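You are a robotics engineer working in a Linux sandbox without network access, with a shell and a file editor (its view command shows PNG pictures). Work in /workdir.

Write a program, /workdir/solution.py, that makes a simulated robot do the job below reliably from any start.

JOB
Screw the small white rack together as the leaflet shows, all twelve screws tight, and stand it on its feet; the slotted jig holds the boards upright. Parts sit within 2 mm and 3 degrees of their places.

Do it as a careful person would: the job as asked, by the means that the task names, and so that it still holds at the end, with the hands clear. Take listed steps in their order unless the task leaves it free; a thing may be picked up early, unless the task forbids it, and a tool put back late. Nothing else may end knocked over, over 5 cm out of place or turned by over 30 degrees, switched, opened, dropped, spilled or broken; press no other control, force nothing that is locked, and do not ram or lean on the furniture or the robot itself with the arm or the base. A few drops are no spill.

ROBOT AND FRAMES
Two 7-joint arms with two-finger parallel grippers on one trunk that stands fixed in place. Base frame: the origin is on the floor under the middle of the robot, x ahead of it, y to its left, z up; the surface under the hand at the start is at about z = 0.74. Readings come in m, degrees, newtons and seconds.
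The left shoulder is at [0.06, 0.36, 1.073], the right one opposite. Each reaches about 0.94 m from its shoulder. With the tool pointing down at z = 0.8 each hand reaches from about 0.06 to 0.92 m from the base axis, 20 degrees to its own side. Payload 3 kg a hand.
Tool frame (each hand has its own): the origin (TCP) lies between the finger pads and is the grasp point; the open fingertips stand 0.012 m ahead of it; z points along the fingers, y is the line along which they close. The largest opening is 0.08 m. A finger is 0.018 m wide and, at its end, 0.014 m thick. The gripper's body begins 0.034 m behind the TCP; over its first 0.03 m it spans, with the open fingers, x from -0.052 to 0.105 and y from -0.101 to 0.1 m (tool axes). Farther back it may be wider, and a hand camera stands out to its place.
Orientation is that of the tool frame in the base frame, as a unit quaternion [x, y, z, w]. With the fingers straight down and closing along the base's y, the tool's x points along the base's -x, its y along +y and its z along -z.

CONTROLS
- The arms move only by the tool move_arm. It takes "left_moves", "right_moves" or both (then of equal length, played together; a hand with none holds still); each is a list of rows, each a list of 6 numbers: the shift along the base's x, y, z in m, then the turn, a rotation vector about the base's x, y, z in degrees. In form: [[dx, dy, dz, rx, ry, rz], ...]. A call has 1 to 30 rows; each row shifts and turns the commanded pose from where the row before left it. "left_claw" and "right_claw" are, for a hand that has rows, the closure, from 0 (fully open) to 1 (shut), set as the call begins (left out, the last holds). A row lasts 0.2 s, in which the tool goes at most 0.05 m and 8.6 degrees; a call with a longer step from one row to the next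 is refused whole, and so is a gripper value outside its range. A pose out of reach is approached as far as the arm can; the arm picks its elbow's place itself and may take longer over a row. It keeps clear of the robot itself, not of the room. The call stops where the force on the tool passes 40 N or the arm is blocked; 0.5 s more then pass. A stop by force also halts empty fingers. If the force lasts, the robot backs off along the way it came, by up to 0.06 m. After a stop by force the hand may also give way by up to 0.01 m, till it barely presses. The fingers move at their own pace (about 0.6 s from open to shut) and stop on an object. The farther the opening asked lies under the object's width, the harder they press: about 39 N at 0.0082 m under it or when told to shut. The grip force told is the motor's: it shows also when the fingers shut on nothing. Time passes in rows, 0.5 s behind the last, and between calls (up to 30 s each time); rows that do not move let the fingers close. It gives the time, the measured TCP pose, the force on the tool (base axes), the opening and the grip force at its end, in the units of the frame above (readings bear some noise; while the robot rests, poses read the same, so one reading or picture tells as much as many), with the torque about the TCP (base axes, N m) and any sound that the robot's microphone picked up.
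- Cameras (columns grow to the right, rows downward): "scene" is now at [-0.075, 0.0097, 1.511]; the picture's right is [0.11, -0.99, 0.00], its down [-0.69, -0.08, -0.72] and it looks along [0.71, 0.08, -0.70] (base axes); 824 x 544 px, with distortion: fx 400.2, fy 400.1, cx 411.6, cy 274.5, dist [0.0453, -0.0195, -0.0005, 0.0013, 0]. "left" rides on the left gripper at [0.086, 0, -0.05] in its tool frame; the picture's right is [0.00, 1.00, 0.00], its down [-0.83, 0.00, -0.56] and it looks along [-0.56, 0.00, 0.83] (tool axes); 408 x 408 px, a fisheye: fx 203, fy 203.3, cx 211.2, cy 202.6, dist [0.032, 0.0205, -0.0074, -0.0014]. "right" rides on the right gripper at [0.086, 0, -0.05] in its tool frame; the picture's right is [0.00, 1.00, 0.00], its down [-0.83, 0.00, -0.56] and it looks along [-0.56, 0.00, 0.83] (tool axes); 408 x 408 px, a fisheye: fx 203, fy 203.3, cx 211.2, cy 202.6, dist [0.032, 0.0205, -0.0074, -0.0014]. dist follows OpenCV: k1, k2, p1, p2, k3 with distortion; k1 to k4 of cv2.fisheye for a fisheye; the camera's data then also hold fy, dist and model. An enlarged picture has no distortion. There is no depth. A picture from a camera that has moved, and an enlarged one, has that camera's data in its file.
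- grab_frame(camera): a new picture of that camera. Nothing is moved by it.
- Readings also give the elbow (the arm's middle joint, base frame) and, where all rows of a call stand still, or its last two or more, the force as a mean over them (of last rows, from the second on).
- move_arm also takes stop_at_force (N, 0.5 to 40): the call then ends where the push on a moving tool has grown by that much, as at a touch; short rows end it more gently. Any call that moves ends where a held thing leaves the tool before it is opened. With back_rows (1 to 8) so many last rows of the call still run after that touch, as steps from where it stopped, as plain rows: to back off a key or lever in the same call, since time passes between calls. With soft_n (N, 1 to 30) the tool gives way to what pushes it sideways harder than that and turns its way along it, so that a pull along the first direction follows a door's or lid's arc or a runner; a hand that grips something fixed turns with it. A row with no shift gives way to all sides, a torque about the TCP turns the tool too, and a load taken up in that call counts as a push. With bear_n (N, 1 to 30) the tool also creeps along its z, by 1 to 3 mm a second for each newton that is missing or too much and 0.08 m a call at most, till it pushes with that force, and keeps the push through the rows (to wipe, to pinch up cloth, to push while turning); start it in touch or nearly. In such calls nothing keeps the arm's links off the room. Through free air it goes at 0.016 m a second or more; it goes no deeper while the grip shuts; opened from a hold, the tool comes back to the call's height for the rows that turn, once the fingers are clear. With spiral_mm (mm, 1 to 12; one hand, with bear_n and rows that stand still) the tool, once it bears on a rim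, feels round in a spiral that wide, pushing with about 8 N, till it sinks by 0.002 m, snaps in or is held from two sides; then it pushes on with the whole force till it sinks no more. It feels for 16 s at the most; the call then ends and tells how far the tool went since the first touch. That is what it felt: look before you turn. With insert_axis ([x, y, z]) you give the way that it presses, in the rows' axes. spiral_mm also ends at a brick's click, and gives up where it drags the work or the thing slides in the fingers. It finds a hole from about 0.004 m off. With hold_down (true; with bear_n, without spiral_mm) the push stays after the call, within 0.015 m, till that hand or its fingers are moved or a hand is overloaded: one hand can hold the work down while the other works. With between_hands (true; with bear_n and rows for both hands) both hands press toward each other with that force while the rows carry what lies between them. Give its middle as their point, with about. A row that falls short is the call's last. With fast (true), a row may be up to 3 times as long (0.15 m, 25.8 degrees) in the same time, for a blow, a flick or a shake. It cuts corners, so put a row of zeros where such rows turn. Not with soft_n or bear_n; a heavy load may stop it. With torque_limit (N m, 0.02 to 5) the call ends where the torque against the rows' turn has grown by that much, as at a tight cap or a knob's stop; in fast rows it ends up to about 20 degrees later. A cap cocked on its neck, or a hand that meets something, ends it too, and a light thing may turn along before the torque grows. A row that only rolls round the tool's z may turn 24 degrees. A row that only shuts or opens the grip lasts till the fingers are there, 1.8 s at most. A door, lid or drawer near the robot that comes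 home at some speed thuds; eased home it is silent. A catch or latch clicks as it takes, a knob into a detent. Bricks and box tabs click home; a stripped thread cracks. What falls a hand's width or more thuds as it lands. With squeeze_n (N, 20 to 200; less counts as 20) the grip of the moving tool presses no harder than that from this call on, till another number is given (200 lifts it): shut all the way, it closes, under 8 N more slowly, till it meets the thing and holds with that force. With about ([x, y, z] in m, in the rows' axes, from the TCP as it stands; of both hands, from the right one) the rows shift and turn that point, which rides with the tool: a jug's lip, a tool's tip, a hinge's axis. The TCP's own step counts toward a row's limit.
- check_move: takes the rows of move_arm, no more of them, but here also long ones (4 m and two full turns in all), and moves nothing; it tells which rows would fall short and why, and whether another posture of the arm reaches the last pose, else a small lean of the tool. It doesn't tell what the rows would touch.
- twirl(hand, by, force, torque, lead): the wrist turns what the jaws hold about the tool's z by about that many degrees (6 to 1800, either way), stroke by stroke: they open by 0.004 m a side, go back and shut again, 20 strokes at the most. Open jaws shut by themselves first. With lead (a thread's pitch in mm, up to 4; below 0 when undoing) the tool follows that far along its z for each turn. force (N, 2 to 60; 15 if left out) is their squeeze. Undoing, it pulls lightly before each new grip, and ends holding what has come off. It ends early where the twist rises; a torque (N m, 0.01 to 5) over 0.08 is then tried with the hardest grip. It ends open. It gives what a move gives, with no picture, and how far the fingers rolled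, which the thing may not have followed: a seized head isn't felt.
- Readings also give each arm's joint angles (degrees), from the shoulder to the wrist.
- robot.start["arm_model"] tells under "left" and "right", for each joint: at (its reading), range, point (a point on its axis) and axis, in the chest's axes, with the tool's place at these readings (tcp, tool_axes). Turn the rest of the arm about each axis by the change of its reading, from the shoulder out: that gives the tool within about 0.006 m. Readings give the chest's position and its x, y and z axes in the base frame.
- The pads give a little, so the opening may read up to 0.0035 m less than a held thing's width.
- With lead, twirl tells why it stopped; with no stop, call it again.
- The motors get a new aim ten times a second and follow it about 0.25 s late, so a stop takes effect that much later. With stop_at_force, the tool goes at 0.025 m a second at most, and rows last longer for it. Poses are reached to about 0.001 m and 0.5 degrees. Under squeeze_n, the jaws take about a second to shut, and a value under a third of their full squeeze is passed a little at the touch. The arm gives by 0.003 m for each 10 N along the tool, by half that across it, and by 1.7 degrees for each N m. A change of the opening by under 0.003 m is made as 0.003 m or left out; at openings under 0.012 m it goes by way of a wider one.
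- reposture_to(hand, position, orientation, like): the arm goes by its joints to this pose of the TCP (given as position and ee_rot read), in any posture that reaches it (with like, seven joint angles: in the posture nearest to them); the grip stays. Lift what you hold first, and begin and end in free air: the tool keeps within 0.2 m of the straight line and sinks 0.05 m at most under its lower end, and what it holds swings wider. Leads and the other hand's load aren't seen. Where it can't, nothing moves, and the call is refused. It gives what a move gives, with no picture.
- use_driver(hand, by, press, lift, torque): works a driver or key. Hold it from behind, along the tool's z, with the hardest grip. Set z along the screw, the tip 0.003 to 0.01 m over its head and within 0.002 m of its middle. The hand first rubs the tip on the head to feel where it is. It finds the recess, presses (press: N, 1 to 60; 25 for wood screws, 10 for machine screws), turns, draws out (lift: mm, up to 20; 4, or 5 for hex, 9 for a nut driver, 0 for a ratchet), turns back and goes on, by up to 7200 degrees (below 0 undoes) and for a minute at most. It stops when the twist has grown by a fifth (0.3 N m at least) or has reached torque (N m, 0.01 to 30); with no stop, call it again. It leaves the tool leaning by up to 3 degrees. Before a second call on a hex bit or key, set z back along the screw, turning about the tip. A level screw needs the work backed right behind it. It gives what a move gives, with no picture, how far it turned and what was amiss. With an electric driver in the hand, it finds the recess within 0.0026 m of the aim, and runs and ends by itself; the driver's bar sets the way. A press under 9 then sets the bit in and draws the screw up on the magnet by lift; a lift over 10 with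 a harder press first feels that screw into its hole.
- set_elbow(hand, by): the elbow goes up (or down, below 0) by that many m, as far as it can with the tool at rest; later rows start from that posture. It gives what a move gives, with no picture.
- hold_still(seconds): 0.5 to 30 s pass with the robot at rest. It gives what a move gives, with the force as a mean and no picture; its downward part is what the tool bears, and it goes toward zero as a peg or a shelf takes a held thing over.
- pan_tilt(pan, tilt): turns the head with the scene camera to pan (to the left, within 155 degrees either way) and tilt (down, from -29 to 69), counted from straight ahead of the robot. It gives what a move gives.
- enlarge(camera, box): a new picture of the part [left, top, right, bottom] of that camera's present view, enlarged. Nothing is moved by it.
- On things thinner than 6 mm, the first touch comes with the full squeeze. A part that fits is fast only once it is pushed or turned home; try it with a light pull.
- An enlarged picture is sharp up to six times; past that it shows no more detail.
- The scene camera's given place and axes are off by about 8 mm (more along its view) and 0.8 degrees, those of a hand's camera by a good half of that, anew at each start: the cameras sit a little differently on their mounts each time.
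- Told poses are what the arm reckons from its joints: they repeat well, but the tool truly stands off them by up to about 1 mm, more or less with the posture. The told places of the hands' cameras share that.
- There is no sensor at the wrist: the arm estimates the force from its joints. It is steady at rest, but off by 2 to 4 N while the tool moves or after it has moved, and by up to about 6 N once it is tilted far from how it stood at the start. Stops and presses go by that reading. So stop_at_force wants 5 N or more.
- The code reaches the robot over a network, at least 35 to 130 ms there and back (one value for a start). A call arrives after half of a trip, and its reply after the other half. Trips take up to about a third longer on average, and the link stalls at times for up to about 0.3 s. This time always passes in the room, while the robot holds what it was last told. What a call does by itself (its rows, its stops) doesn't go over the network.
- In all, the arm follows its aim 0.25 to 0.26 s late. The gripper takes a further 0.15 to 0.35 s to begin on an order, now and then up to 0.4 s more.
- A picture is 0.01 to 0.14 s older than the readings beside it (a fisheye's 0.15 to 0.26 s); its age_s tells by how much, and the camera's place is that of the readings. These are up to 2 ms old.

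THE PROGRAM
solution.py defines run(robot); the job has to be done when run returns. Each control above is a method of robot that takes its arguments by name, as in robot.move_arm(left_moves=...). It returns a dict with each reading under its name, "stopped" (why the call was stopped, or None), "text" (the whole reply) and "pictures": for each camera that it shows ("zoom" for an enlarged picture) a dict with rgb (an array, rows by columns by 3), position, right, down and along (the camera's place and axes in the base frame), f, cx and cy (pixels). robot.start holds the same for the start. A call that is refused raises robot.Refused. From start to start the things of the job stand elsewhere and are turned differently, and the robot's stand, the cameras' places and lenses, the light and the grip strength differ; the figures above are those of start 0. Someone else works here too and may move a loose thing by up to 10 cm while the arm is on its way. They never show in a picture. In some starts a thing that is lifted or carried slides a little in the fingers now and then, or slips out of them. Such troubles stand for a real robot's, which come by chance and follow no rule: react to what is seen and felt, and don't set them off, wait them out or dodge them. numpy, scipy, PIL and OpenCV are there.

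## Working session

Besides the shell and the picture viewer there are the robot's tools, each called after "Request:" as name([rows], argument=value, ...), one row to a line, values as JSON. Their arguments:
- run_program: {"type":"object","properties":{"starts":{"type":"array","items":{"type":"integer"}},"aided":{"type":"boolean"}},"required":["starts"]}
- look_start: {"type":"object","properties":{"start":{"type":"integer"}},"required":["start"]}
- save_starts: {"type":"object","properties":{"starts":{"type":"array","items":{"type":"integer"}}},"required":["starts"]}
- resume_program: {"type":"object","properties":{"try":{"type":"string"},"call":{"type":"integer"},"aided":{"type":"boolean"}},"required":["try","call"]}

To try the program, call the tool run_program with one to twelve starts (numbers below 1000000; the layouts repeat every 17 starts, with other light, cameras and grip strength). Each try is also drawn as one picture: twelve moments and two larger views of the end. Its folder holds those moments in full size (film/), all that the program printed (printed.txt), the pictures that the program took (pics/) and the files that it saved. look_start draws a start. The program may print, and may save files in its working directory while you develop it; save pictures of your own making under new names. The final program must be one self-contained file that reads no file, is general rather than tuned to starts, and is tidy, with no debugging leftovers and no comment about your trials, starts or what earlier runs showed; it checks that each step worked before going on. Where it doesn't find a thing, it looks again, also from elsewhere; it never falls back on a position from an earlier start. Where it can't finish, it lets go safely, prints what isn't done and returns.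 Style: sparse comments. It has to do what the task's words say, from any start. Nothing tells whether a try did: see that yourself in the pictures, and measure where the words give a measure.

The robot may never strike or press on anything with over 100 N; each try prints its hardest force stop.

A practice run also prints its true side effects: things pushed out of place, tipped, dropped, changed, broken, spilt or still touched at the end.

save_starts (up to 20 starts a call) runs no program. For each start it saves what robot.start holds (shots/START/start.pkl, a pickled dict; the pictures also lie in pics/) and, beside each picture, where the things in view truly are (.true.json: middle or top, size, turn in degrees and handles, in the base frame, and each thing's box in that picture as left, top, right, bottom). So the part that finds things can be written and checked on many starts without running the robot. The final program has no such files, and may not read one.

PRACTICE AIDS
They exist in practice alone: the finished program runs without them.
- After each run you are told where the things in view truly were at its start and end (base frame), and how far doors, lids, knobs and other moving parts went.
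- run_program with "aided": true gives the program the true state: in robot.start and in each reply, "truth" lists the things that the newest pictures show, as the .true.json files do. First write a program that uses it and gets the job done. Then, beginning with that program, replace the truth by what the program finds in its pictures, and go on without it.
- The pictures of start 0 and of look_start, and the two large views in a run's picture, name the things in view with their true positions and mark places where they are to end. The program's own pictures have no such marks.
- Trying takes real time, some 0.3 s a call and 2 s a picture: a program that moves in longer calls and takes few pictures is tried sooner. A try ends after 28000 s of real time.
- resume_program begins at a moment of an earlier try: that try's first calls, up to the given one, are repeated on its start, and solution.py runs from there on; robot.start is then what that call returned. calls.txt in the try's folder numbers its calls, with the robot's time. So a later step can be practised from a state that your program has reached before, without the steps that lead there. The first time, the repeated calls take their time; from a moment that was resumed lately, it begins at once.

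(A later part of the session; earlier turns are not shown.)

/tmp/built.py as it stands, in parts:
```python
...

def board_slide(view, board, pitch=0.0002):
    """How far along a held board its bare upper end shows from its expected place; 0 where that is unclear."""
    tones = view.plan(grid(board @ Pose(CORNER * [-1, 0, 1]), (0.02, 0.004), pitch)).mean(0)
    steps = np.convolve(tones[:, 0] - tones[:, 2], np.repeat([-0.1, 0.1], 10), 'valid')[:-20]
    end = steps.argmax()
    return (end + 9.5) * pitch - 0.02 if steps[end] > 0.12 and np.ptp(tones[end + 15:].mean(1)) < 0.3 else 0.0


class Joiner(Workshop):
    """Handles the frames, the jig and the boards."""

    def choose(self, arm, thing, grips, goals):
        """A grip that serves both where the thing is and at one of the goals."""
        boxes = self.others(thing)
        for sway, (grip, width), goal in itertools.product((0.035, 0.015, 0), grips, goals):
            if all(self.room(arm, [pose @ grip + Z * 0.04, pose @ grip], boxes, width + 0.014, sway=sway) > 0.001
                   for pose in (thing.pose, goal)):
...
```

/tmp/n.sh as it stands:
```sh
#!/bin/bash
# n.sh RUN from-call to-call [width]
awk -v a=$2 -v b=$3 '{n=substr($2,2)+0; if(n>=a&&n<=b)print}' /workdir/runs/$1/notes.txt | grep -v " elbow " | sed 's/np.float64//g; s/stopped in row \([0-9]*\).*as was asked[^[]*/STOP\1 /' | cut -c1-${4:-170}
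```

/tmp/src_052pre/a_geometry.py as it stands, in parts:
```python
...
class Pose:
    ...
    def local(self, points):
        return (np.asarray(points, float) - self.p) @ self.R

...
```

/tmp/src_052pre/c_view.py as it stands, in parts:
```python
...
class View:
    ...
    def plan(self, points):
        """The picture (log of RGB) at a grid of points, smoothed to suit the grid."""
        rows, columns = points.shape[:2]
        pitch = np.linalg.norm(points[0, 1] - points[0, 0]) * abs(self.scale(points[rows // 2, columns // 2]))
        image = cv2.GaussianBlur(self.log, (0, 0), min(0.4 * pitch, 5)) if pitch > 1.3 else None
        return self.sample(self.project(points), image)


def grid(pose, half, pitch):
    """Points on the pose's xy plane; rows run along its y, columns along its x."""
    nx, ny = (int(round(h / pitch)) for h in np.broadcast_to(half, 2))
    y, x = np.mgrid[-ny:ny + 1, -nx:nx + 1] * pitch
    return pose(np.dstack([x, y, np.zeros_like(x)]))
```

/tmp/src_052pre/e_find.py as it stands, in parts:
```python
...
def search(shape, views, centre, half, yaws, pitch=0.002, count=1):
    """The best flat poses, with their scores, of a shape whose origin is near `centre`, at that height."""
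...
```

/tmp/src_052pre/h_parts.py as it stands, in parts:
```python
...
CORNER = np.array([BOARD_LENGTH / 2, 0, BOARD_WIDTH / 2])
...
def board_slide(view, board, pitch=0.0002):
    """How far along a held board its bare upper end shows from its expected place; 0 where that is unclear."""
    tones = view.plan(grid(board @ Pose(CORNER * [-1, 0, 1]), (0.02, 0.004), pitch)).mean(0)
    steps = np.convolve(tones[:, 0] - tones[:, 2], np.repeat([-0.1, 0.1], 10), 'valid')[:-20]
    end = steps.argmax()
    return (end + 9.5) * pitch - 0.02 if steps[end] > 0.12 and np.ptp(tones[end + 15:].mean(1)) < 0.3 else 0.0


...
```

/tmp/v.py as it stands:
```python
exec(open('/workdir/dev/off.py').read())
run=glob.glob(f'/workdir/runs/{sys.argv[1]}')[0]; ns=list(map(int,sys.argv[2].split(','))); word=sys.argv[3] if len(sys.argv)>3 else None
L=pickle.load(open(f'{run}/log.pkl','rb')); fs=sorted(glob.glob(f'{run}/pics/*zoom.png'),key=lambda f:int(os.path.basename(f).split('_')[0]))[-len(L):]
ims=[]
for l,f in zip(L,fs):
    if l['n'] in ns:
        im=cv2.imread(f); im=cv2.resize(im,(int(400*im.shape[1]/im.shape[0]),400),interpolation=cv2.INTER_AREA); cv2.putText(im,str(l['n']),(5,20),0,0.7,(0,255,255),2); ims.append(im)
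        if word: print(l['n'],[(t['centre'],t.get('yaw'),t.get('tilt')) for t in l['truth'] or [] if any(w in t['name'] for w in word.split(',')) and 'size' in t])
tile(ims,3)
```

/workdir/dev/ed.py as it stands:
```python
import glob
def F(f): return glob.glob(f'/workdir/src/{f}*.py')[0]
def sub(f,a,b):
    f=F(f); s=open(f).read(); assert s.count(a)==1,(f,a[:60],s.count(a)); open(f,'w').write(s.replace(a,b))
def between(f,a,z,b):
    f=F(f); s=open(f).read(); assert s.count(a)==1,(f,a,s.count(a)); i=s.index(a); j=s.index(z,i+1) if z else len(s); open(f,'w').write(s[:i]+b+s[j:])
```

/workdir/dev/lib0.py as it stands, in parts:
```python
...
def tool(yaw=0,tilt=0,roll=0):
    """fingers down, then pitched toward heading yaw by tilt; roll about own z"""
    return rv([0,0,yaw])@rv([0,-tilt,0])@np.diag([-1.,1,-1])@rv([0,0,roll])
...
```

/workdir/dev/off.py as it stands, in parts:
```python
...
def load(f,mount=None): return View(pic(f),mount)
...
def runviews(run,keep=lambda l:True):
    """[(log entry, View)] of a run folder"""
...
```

```bash
cd /workdir; awk '($1>=448 && $1<=461) || ($1>=520 && $1<=545)' runs/053_start87/moves.txt | sed 's/ q \[[^]]*\]//; s/stopped in row/STOP/; s/(left hand): the force on the tool//' | cut -c1-130; python3 /tmp/v.py 053_start87 453,460,469,483,496,522 board,jig | cut -c1-330
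```

```text
448 move_arm l [0.784, 0.4669, 0.9942] F [0.2, 2.0, -4.3] w 0.014  
449 reposture_to l [0.628, -0.0055, 0.9366] F [2.6, 1.8, -1.5] w 0.014  
450 move_arm l [0.6285, -0.0051, 0.8955] F [1.6, 1.0, -2.5] w 0.014  
451 move_arm l [0.628, -0.0048, 0.886] F [1.2, 2.1, -1.6] w 0.014  
455 move_arm l [0.6255, -0.0045, 0.8807] F [1.5, 1.6, -2.6] w 0.014  
457 move_arm l [0.6267, -0.0046, 0.8815] F [1.5, 2.0, -2.2] w 0.014  
459 move_arm l [0.6267, -0.0044, 0.8703] F [2.0, 2.8, -2.1] w 0.014  
460 move_arm l [0.6333, -0.0049, 0.8696] F [-0.9, 2.5, -3.1] w 0.014  
461 move_arm l [0.6344, -0.0048, 0.8574] F [0.8, 1.8, 1.2] w 0.014 STOP 7  changed by as much as was asked; the commanded pose now
520 move_arm l [0.6263, -0.005, 0.887] F [2.1, 2.3, -1.3] w 0.014  
524 move_arm l [0.6266, -0.0052, 0.887] F [1.1, 3.2, 9.4] w 0.014  
526 move_arm l [0.6268, -0.0061, 0.8869] F [0.1, 4.1, 24.1] w 0.014  
527 move_arm l [0.6243, -0.0062, 0.9145] F [1.9, 0.9, -4.0] w 0.014  
528 reposture_to l [0.5747, 0.1444, 1.064] F [1.5, 0.8, -3.3] w 0.014  
529 move_arm l [0.5738, 0.1434, 1.0653] F [1.2, 1.9, -2.2] w 0.014  
530 reposture_to l [0.419, 0.5221, 1.0598] F [-0.8, 1.3, -3.7] w 0.014  
531 move_arm l [0.4193, 0.5207, 1.0591] F [-0.2, 1.7, -3.9] w 0.014  
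534 move_arm r [0.656, 0.0891, 0.9905] F [-1.8, 1.3, -0.5] w 0.0  
538 move_arm r [0.4194, -0.4401, 1.0603] F [-2.3, 2.8, -0.2] w 0.0  
539 reposture_to l [0.6246, -0.0057, 0.936] F [1.8, 2.7, -1.4] w 0.014  
540 move_arm l [0.6261, -0.0037, 0.8964] F [1.0, 1.1, -3.5] w 0.014  
541 move_arm l [0.6259, -0.004, 0.8898] F [1.7, 2.3, 3.4] w 0.014  
545 move_arm l [0.6262, -0.0055, 0.89] F [-1.5, 7.3, 22.0] w 0.014  
453 [([0.804, 0.564, 0.795], -6.0, 90), ([0.799, 0.514, 0.795], -6.0, 90), ([0.663, -0.005, 0.882], -2.0, 90), ([0.67, 0.095, 0.76], -91.0, 0)]
469 [([0.804, 0.564, 0.795], -6.0, 90), ([0.799, 0.514, 0.795], -6.0, 90), ([0.664, -0.005, 0.867], -1.0, 90), ([0.669, 0.095, 0.76], -91.0, 0)]
483 [([0.804, 0.564, 0.795], -6.0, 90), ([0.799, 0.514, 0.795], -6.0, 90), ([0.664, -0.005, 0.868], -5.0, 91), ([0.669, 0.093, 0.76], -91.0, 0)]
496 [([0.804, 0.564, 0.795], -6.0, 90), ([0.799, 0.514, 0.795], -6.0, 90), ([0.664, -0.008, 0.868], -2.0, 90), ([0.669, 0.092, 0.76], -90.0, 0)]
522 [([0.804, 0.564, 0.795], -6.0, 90), ([0.799, 0.514, 0.795], -6.0, 90), ([0.664, -0.005, 0.868], -1.0, 90), ([0.669, 0.093, 0.76], -91.0, 0)]
```

View /tmp/a.png

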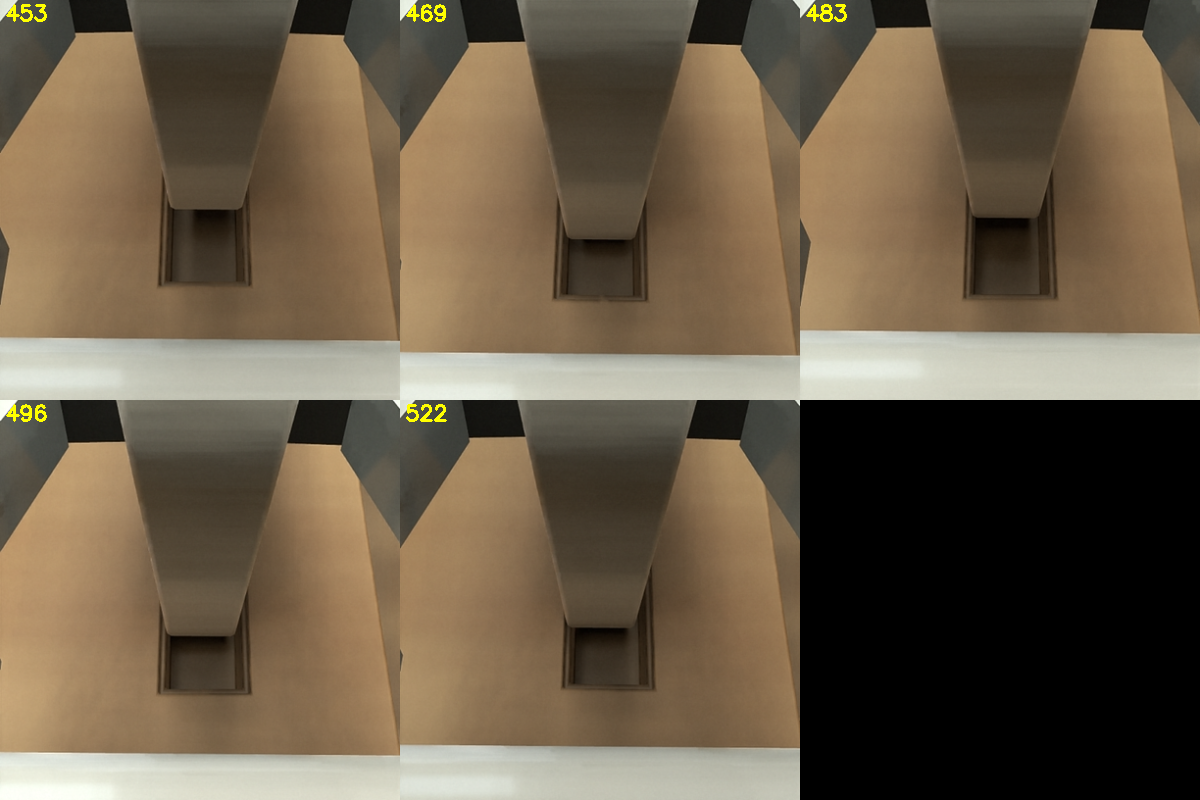

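```bash
cd /workdir; python3 /tmp/v.py 053_start87 452,468,482,495,521,542; grep -h "board in hand" runs/05[013]_*/notes.txt | sed 's/[][]/ /g' | awk '{if (($7<-3||$7>3)||($9<-3||$9>3)||($11>3||$11<-3)) print $2,$6,$7,$8,$9,$10,$11,$12}'; grep -h "^ *[0-9.]* #[0-9]* short" runs/05[013]_*/notes.txt | awk '{printf "%.0f ", $4}'
```

```text
#678 0.65 3.385 -0.1284 1.3331 0.0022 -1.347 -0.138
#364 0.87 4.2366 -0.1392 0.0919 0.0206 -0.2028 -0.0847
#651 0.81 3.0325 0.8502 -20.7456 0.0017 -3.4286 0.4163
#666 0.9 -3.2722 -0.5414 -2.5317 -0.0099 2.1769 -0.6827
#677 0.61 5.5638 0.5259 5.8861 -0.0303 -5.2798 0.4288
#684 0.91 -6.5818 -0.4671 -5.4479 0.0182 5.8565 -0.3958
#692 0.65 6.1807 0.211 5.8669 -0.01 -5.7605 0.2117
#699 0.92 -6.3187 -0.2587 -5.4982 0.0058 6.074 -0.2525
32 32 32 32 -1 -0 -1 -1 -1 -1 -1 -0 -1 -1 -1 -1 -1 -0 -0 -2 -2 -1 -1 -1 -1 2 0 -1 -2 36 36 31 40 38 33 30 31 31 32 32 32 32 -1 -0 30 30 30 30 -0 -0 -0 -1 -1 -1 -1 -1 -1 -2 -2 -2 -0 -1 -1 -1 -1 -1 -1 -0 26 -3 -1 -1 -1 -1 -1 -1 -0 24 -4 -1 -1 -1 -1 -1 -1 -1 -1 27 -1 -0 -1 -1 -1 -2 -1 -1 -1 -1 -2 -1 -2 -1 -1 -1 -2 -2 -3 -2 -1 -1 -1 -2 -2 14 31 34 33 -0 -0 -0 -1 -1 -1 -1 -1 -1 
```

View /tmp/a.png

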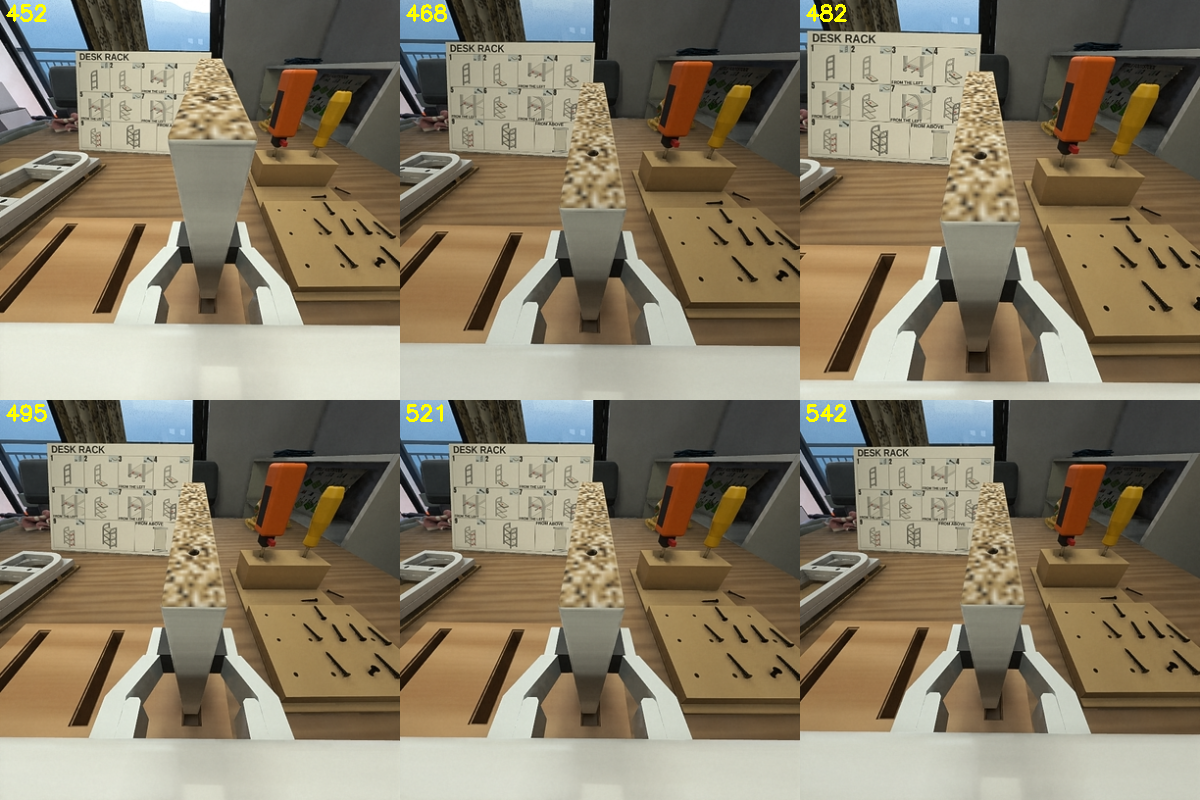

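```bash
cd /workdir; cat > /tmp/ed3.py <<'E'
exec(open('/workdir/dev/ed.py').read())
between('h_p','def board_slide(','class Joiner','''def board_slide(view, board, pitch=0.0002):
    """How far along a held board its bare upper end shows from its expected place; 0 where that is unclear."""
    tones = view.plan(grid(board @ Pose(CORNER * [-1, 0, 1] + X * 0.015), (0.035, 0.004), pitch)).mean(0)
    steps = np.convolve(tones[:, 0] - tones[:, 2], np.repeat([-0.1, 0.1], 10), 'valid')[:-55]
    steps *= [np.ptp(tones[k + 15:k + 75].mean(1)) < 0.25 for k in range(len(steps))]
    return (steps.argmax() + 9.5) * pitch - 0.02 if steps.max() > 0.12 else 0.0


''')
E
python3 /tmp/ed3.py; cat > /tmp/b1.py <<'E'
exec(open('/workdir/dev/off.py').read())
import re
for run in sorted(glob.glob('runs/05[013]_*')):
    ns={int(m[1])-1 for l in open(run+'/notes.txt') if (m:=re.search(r'#(\d+) board in hand',l))}
    out=[]
    for l,v in runviews(run,keep=lambda l:l['n'] in ns):
        B=[Pose(p,R) for n,p,R in l['things'] if n=='board']; b=min(B,key=lambda b:np.linalg.norm(b.p-v.tool.p))
        T=min((t for t in l['truth'] if t['name']=='small shelf board' and 'size' in t),key=lambda t:np.linalg.norm(t['centre']-b.p))
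        true=b.local(T['centre'])[0]; s=board_slide(v,b)
        if abs(s-true)>0.0025 or abs(true)>0.004: out.append(f"#{l['n']} {true*1e3:.0f}>{s*1e3:.1f}")
    print(run[-11:],len(ns),' '.join(out))
E
python3 /tmp/b1.py | awk 'NF>2' | cut -c1-250
```

```text
051_start70 6 #436 -3>-0.1
051_start73 7 #645 -2>2.1 #677 -1>3.1 #714 -3>0.3
051_start75 6 #393 1>-1.7
051_start76 7 #363 0>4.1 #376 -4>0.1 #384 -4>0.3
051_start79 11 #665 -5>-1.1 #683 -8>-0.1 #698 -8>-0.5
053_start87 6 #468 14>16.5 #482 13>19.3 #495 14>16.3 #521 14>15.3 #542 15>15.9
```

```bash
cd /workdir; /tmp/n.sh 053_start91 330 640 200 | grep -v -E " holes | edges | down | width | spot | laid| pinch " | cut -d' ' -f2- | tail -36; grep -E "stopped" runs/053_start91/moves.txt | grep -v "as much as was asked" | cut -c1-260
```

```text
516.0 #335 cost False 7.1 [0.027 0.058 0.012]
534.6 #347 the fingers missed the screw; trying again
549.8 #374 screws 12 [((-0.07), (-0.067), (0.038), -180, 1), ((-0.153), (-0.08), (0.005), -96, (1.0)), ((0.028), (-0.046), (0.012), -99, (1.0)), ((-0.118), (-0.049), (0.032), 18, (1.0)), ((-0.076), (
549.8 #374 cost False 6.2 [0.004 0.101 0.005]
592.1 #386 the fingers missed the screw; trying again
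607.0 #413 screws 12 [((-0.07), (-0.067), (0.038), -180, 1), ((-0.154), (-0.08), (0.005), -96, (1.0)), ((0.028), (-0.046), (0.012), -99, (1.0)), ((-0.118), (-0.048), (0.032), 16, (1.0)), ((-0.079), (
607.0 #413 cost False 12.0 [0.015 0.094 0.005]
638.8 #415 swung [ 19.9  55.3  -4.4  46.1  -4.2  81.  107.3] [ 17.286   69.115    0.3571  50.3266  -8.9634  63.1658 111.    ]
656.0 #427 the fingers missed the screw; trying again
672.1 #454 screws 12 [((-0.07), (-0.067), (0.038), -180, 1), ((-0.154), (-0.076), (0.005), -96, (1.0)), ((0.028), (-0.045), (0.012), -98, (1.0)), ((-0.118), (-0.046), (0.032), 15, (1.0)), ((-0.079), 
672.1 #454 stroke 55.2 12 [0.028 0.094 0.005]
704.2 #457 driver turn 0
727.6 #468 raked None
759.2 #505 screws 12 [((-0.07), (-0.067), (0.038), -180, 1), ((-0.154), (-0.076), (0.005), -96, (1.0)), ((0.028), (-0.045), (0.012), -98, (1.0)), ((-0.118), (-0.046), (0.032), 14, (1.0)), ((-0.121), 
759.2 #505 stroke 54.7 12 [0.048 0.099 0.005]
790.0 #508 driver turn 0
813.5 #520 raked None
846.2 #558 screws 12 [((-0.07), (-0.067), (0.038), -180, 1), ((-0.154), (-0.076), (0.005), -96, (1.0)), ((0.029), (-0.045), (0.012), -99, (1.0)), ((-0.118), (-0.046), (0.032), 15, (1.0)), ((-0.121), 
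846.2 #558 stroke 54.6 12 [0.084 0.1   0.005]
872.8 #561 driver turn 0
897.5 #574 raked None
931.7 #613 screws 12 [((-0.07), (-0.067), (0.038), -180, 1), ((-0.154), (-0.076), (0.005), -96, (1.0)), ((-0.036), (-0.046), (0.032), 21, (1.0)), ((0.011), (-0.108), (0.005), 177, (1.0)), ((0.028), (
931.7 #613 stroke 54.8 12 [0.122 0.096 0.005]
957.7 #616 driver turn 0
982.5 #628 raked None
986.5 #630 no clear way for the right hand; trying again
986.5 #630 no clear way for the right hand; trying again
986.5 #630 no clear way for the right hand; trying again
259 move_arm l [0.6561, 0.047, 0.7953] q [33.0, 40.6, -7.2, 110.2, -29.3, 10.2, 53.9] F [-0.8, 0.1, 0.7] w 0.0799 stopped in row 24 (left hand): the force on the tool passed its limit at 40 N (the readings are from after the 
382 move_arm r [0.7927, -0.141, 0.7673] q [22.5, 64.7, -7.0, 61.8, -2.3, 54.6, 95.5] F [0.0, 0.0, -0.1] w 0.0 stopped in row 2 (right hand): the held thing left the tool; the commanded pose is now the measured one 
```

```bash
cd /workdir; /tmp/n.sh 053_start89 1380 1610 190 | grep -v -E " holes | edges | laid" | cut -d' ' -f2- | cut -c1-150 | tail -42; python3 - <<'E'
import pickle
L=pickle.load(open('/workdir/runs/053_start89/log.pkl','rb')); seen=set()
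for l in L:
    for t in l['truth'] or []:
        if t['name']=='black screw' and 'size' in t and t['centre'][1]<-0.38:
            k=tuple(round(c,2) for c in t['centre'][:2])
            if k not in seen: seen.add(k); print(l['n'],l['tag'],t['centre'],t['yaw'],end=' | ')
E
```

```text
#1403 screws 2 [((0.051), (-0.094), (0.005), -176, (1.0)), ((0.049), (-0.094), (0.005), 175, (0.87))]
#1403 cost False 9.9 [ 0.049 -0.094  0.005]
#1403 pinch [[-15.0, 1.0, 22.0], [12.0, -0.0, 8.0]] -7
#1405 spot 0.87 [-4.8774 -0.5744  0.    ] 5
#1405 the screw has rolled; trying again
#1406 cost False 6.6 [ 0.045 -0.094  0.005]
#1406 pinch [[22.0, 3.0, 18.0], [-6.0, -1.0, 9.0]] -172
#1410 spot 0.52 [-0.5182  1.7655  0.    ] 1
#1414 down [ 1.1351 -0.1061  0.5364]
#1416 width 0.0
#1420 the fingers missed the screw; trying again
#1450 screws 2 [((0.05), (-0.094), (0.005), -176, (1.0)), ((0.049), (-0.094), (0.005), 175, (0.85))]
#1451 cost False 11.9 [ 0.049 -0.094  0.005]
#1451 pinch [[15.0, 1.0, 17.0], [-14.0, -2.0, 9.0]] -180
#1453 spot 0.54 [-3.0955  1.6823  0.    ] -354
#1457 down [0.1816 0.1754 0.9246]
#1459 width 0.0
#1463 the fingers missed the screw; trying again
#1492 screws 2 [((0.05), (-0.094), (0.005), -176, (1.0)), ((0.05), (-0.094), (0.005), 175, (0.86))]
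#1493 stroke 11.2 11 [ 0.05  -0.094  0.005]
#1496 driver turn 0
#1509 raked None
#1518 down None [-0.2633  1.2163 -0.3978] [4.  0.2 5.3]
#1548 screws 2 [((0.051), (-0.093), (0.005), -175, (0.99)), ((0.05), (-0.094), (0.005), 175, (0.87))]
#1548 cost False 13.5 [ 0.05  -0.094  0.005]
#1548 pinch [[-13.0, 0.0, 21.0], [14.0, -1.0, 8.0]] -7
#1550 spot 0.74 [-5.5736 -0.5165  0.    ] 4
#1550 the screw has rolled; trying again
#1551 stroke 5.3 13 [ 0.044 -0.094  0.005]
#1554 driver turn 0
#1566 raked None
#1575 down STOP5 [ 0.6275 -0.7    54.6748] [ 1.2  1.7 -1.6]
#1576 spiral [ 2.0275 -0.5    -0.4252]
#1605 screws 2 [((0.051), (-0.095), (0.005), -179, (1.0)), ((0.05), (-0.095), (0.005), 172, (0.85))]
#1605 cost False 13.6 [ 0.05  -0.095  0.005]
#1605 pinch [[-13.0, -0.0, 21.0], [14.0, 0.0, 8.0]] -7
#1608 spot 0.73 [-8.5511 -0.2773  0.    ] 6
5 s0 [0.635, -0.403, 0.743] 162.0 | 6 s0 [0.783, -0.41, 0.743] -76.0 | 6 s0 [0.742, -0.418, 0.743] -144.0 | 6 s0 [0.829, -0.404, 0.743] -112.0 | 287 s3 [0.868, -0.592, 0.743] -152.0 | 945 s8 [0.634, -0.403, 0.743] -176.0 | 1189 s11 [0.816, -0.396, 0.743] 93.0 | 
```

```bash
cd /workdir; wc -l src/*.py; cat src/j_driving.py
```

```text
   207 src/a_geometry.py
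   255 src/b_arm.py
    56 src/c_view.py
   125 src/d_shapes.py
   195 src/e_find.py
   113 src/e_screws.py
   222 src/f_bench.py
   161 src/g_stock.py
   250 src/h_parts.py
   104 src/h_tool.py
   558 src/i_screws.py
   186 src/j_driving.py
   157 src/k_rack.py
  2589 total


# ---------------------------------------------------------------- driving screws

RECESS, BIT_RADIUS = 0.003, 0.0029
AROUND = [(0, 0), (-1, 0), (1, 0), (0, 1), (0, -1), (-1.4, 1.2), (1.4, -1.2), (1.4, 1.2), (-1.4, -1.2)]
HOLE_RIM, HEAD_RIM = (COUNTERSINK, 3, 115), (HEAD_RADIUS, 65, 180)


def rim_marks(view, disc, pose, reach, cover):
    """Marks on a dark disc, given as its radius and the span of angles from the camera's side that are free."""
    near = heading(pose.local(view.pose.p))
    spokes = np.array([level(near + sign * angle) for angle in range(*disc[1:], 6) for sign in (-1, 1)])
    return trace(view, pose, spokes * disc[0], np.cross(Z, spokes), reach, cover, dark=True)


def find_rim(views, place, disc):
    pose, share, _ = refine(disc, views, Pose(place), FREE[:len(views) + 1], (0.003, 0.0015, 0.0006), rim_marks)
    return pose.p if share > 0.65 else None


def find_stud(views, hole):
    """Where a hole and the head of the screw in it are, as the second of two views shows them."""
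    places = [find_rim([view], hole, HOLE_RIM) for view in views]
    if any(place is None for place in places):
        raise Trouble('the hole is not where it was')
    views[0].pose += places[1] - places[0]
    for height in (0.0145, 0.009, 0.003):
        head = find_rim(views, places[1] + Z * height, HEAD_RIM)
        if head is not None and np.linalg.norm((head - places[1])[:2]) < 0.0035:
            return places[1], head
    raise Trouble('no screw shows in the hole')


def find_bit(view, pose, pitch=0.0002):
    """A point on the ray to the tip of a bit near the pose, which shows dark before the white frame."""
    side = unit(np.cross(Z, pose.local(view.pose.p)))
    points = grid(pose @ Pose(R=np.c_[side, Z, np.cross(side, Z)]), (0.011, 0.024), pitch)
    plan = cv2.GaussianBlur(view.plan(points)[..., 2], (0, 0), 1)
    y, x = np.mgrid[-15:33, -25:26] * pitch
    outside = abs(x) - np.minimum(0.0003 + 0.42 * y, BIT_RADIUS)
    score = 1.0
    for sign in (-1, 1):
        light, dark = ((sign * x >= 0) & (abs(outside - band) < 0.0006) for band in (0.0006, -0.0006))
        dark &= y > 0
        score *= np.maximum(cv2.matchTemplate(plan, np.float32(light / light.sum() - dark / dark.sum()), cv2.TM_CCORR), 0)
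    _, contrast, _, (column, row) = cv2.minMaxLoc(score)
    if contrast < 0.2 ** 2:
        raise Trouble('the tip of the bit does not show')
    return points[row + 15, column + 25]


class Driller(Fitter):
    """Works the electric driver."""

    def around(self, step):
        yaw = self.driver.pose.yaw
        return [(level(yaw) * along + level(yaw + 90) * across) * step for along, across in AROUND]

    def gauge_bit(self, rung):
        """Measure where the bit's tip is in the hand: by a picture of it before a rung, and by a touch on that."""
        arm = self.right
        hover = self.upright_over(rung, PROUD + 0.014, 0.035)
        tip, ray = hover(arm.grip.p), hover.R @ (arm.grip.p - arm.mount.p)
        self.travel(arm, hover + (rung - tip + ray * (tip - rung)[2] / ray[2]), margin=0.005, rest=2)
        view = arm.look(self.driver.pose(Boxes([(-0.012, 0.012), (-0.012, 0.012), (-0.005, 0.015)]).corners()))
        ray = view.tool.local(find_bit(view, view.tool @ arm.grip)) - arm.mount.p

        def place_tip(longer):
            axis = arm.grip.R[:, 2]
            tip = arm.mount.p + ray * ((arm.grip.p - arm.mount.p) @ axis - longer) / (ray @ axis)
            self.note('bit', arm.grip.local(tip) * 1e3)
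            arm.grip = Pose(tip, spin_between(arm.grip.p, tip) @ arm.grip.R)

        place_tip(0)
        above = Pose.holding(arm.grip.p, rung + Z * 0.008, arm.aim.R)
        if not (arm.move(above + Z * 0.012, above, step=0.005, feel=True, stop_at_force=6)
                or arm.move(above - Z * 0.02, step=0.0015, feel=True, stop_at_force=6)):
            raise Trouble('the frame is not felt under the bit')
        longer = arm.exact()(arm.grip.p)[2] - rung[2]
        arm.back_off(Z * (PROUD + 0.014), step=0.015)
        if abs(longer) > 0.012:
            raise Trouble('the frame is not felt under the bit')
        place_tip(longer)

    def look_at_stud(self, index, sides=(0.07, 0)):
        arm, views, expected = self.right, [], self.frame.pose(HOLES[index])
        hover = self.upright_over(expected, PROUD + 0.014, 0.035)
        for side in sides:
            self.travel(arm, hover - hover.R[:, 1] * side, margin=0.005, rest=2)
            views.append(arm.look(expected + STUD.grown(0.01).corners()))
        hole, head = find_stud(views, expected)
        self.note('stud', index, (hole - expected) * 1e3, (head - hole) * 1e3)
        self.frame.pose += (hole - expected) / 2
        return hole, head

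    def seat_bit(self, head):
        arm = self.right
        for offset in self.around(0.0012)[:5]:
            arm.move(arm.aim + (head + offset + Z * 0.003 - self.bit()), step=0.008, rest=2)
            self.aim_bit(head + offset + Z * 0.003)
            arm.move(arm.aim - Z * 0.006, step=0.002, rest=5, bear_n=5, **DOWN)
            depth = head[2] - self.bit()[2]
            self.note('seat', (self.bit() - head) * 1e3, arm.force)
            if RECESS / 2 < depth < RECESS + 0.003:
                return
            arm.back_off(Z * (depth + 0.003), step=0.003)
            if depth > RECESS:
                break
        arm.move(arm.aim + Z * 0.012)
        raise Trouble('the bit does not find the recess')

    def start_screw(self, pilot):
        """Hang a screw that stands beside its pilot hole over it by the bit's magnet, and press till it bites."""
        arm, start, sunk = self.right, self.bit()[2], 0
        for offset in self.around(0.0013):
            arm.back_off(Z * (sunk + 0.004), step=0.002, rest=2)
            self.aim_bit(np.r_[pilot[:2], start + 0.001] + offset)
            arm.move(arm.aim - Z * 0.002, arm.aim - Z * 0.004 - level(self.driver.pose.yaw) * 0.001, step=0.001)
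            arm.move(rest=10, bear_n=12, **DOWN)
            self.note('pressed', (self.bit() - pilot) * 1e3, arm.force)
            sunk = max(start - self.bit()[2], 0)
            # One that goes all the way down has slipped off the board.
            if 0.002 < sunk < 0.009:
                return
        arm.back_off(Z * (sunk + 0.008), step=0.002)
        raise Trouble('the screw does not bite')

    def run_driver(self, depth):
        """Press on the seated driver, which starts it, till it stalls; gives the height of its tip then."""
        arm = self.right
        arm.move(arm.aim - Z * depth, step=0.0006, bear_n=24, **DOWN)
        for _ in range(8):
            last = self.bit()[2]
            arm.move(rest=8, bear_n=28, **DOWN)
            self.note('run', (self.bit()[2] - self.frame.pose.p[2]) * 1e3, arm.force, arm.reading('wrist_torque'))
            if self.bit()[2] > last - 0.0003:
                break
        stalled = self.bit()[2]
        arm.back_off(Z * 0.012, step=0.004)
        arm.move(arm.aim + Z * 0.022)
        return stalled

    def drive(self, index):
        """Drive a screw till the driver stalls with its head flush."""
        self.take_driver()
        if self.frame_moved:
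            self.sight(self.right, self.frame, PAST_DRIVER, FLAT)
        self.frame_moved = True
        self.gauge_bit(self.frame.pose(HOLES[index] * X))
        hole, head = self.look_at_stud(index)
        self.frame_moved, proud = False, head[2] - hole[2]
        if proud < 0.005 and index not in self.begun:
            self.loose.remove(index)
            self.used, self.counted = self.used - 1, False
            return
        self.seat_bit(head)
        if proud > PROUD - 0.0015:
            self.start_screw(hole + self.misses[index] * (not self.tight))
        self.begun.add(index)
        sunk = hole[2] - self.run_driver(min(proud, PROUD - 0.003))
        self.frame_moved = True
        hole, head = self.look_at_stud(index, (0, 0.07))
        self.frame_moved = False
        if sunk < RECESS - 0.0015 or head[2] > hole[2] + 0.0022:
            raise Trouble('the screw does not go home')
        self.loose.remove(index)
        self.tight.append(index)

    def screw_frame(self):
        """Fix the frame that lies on the boards, from the bottom board to the top one."""
        self.begun = set()
        for _ in range(4):
            for index in sorted(range(len(HOLES)), key=lambda k: self.frame.pose(HOLES[k]) @ [0.3, 1, 0]):
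                if index not in self.loose + self.tight:
                    self.persist(self.set_screw, index, tries=8)
            self.park(self.left)
            for index in sorted(self.loose):
                self.persist(self.drive, index, tries=6)
                if index not in self.tight:
                    break
            self.persist(self.return_driver)
            self.persist(self.square_driver)
            if len(self.tight) == len(HOLES):
                return
        raise Trouble('screws keep falling out of their holes')
```

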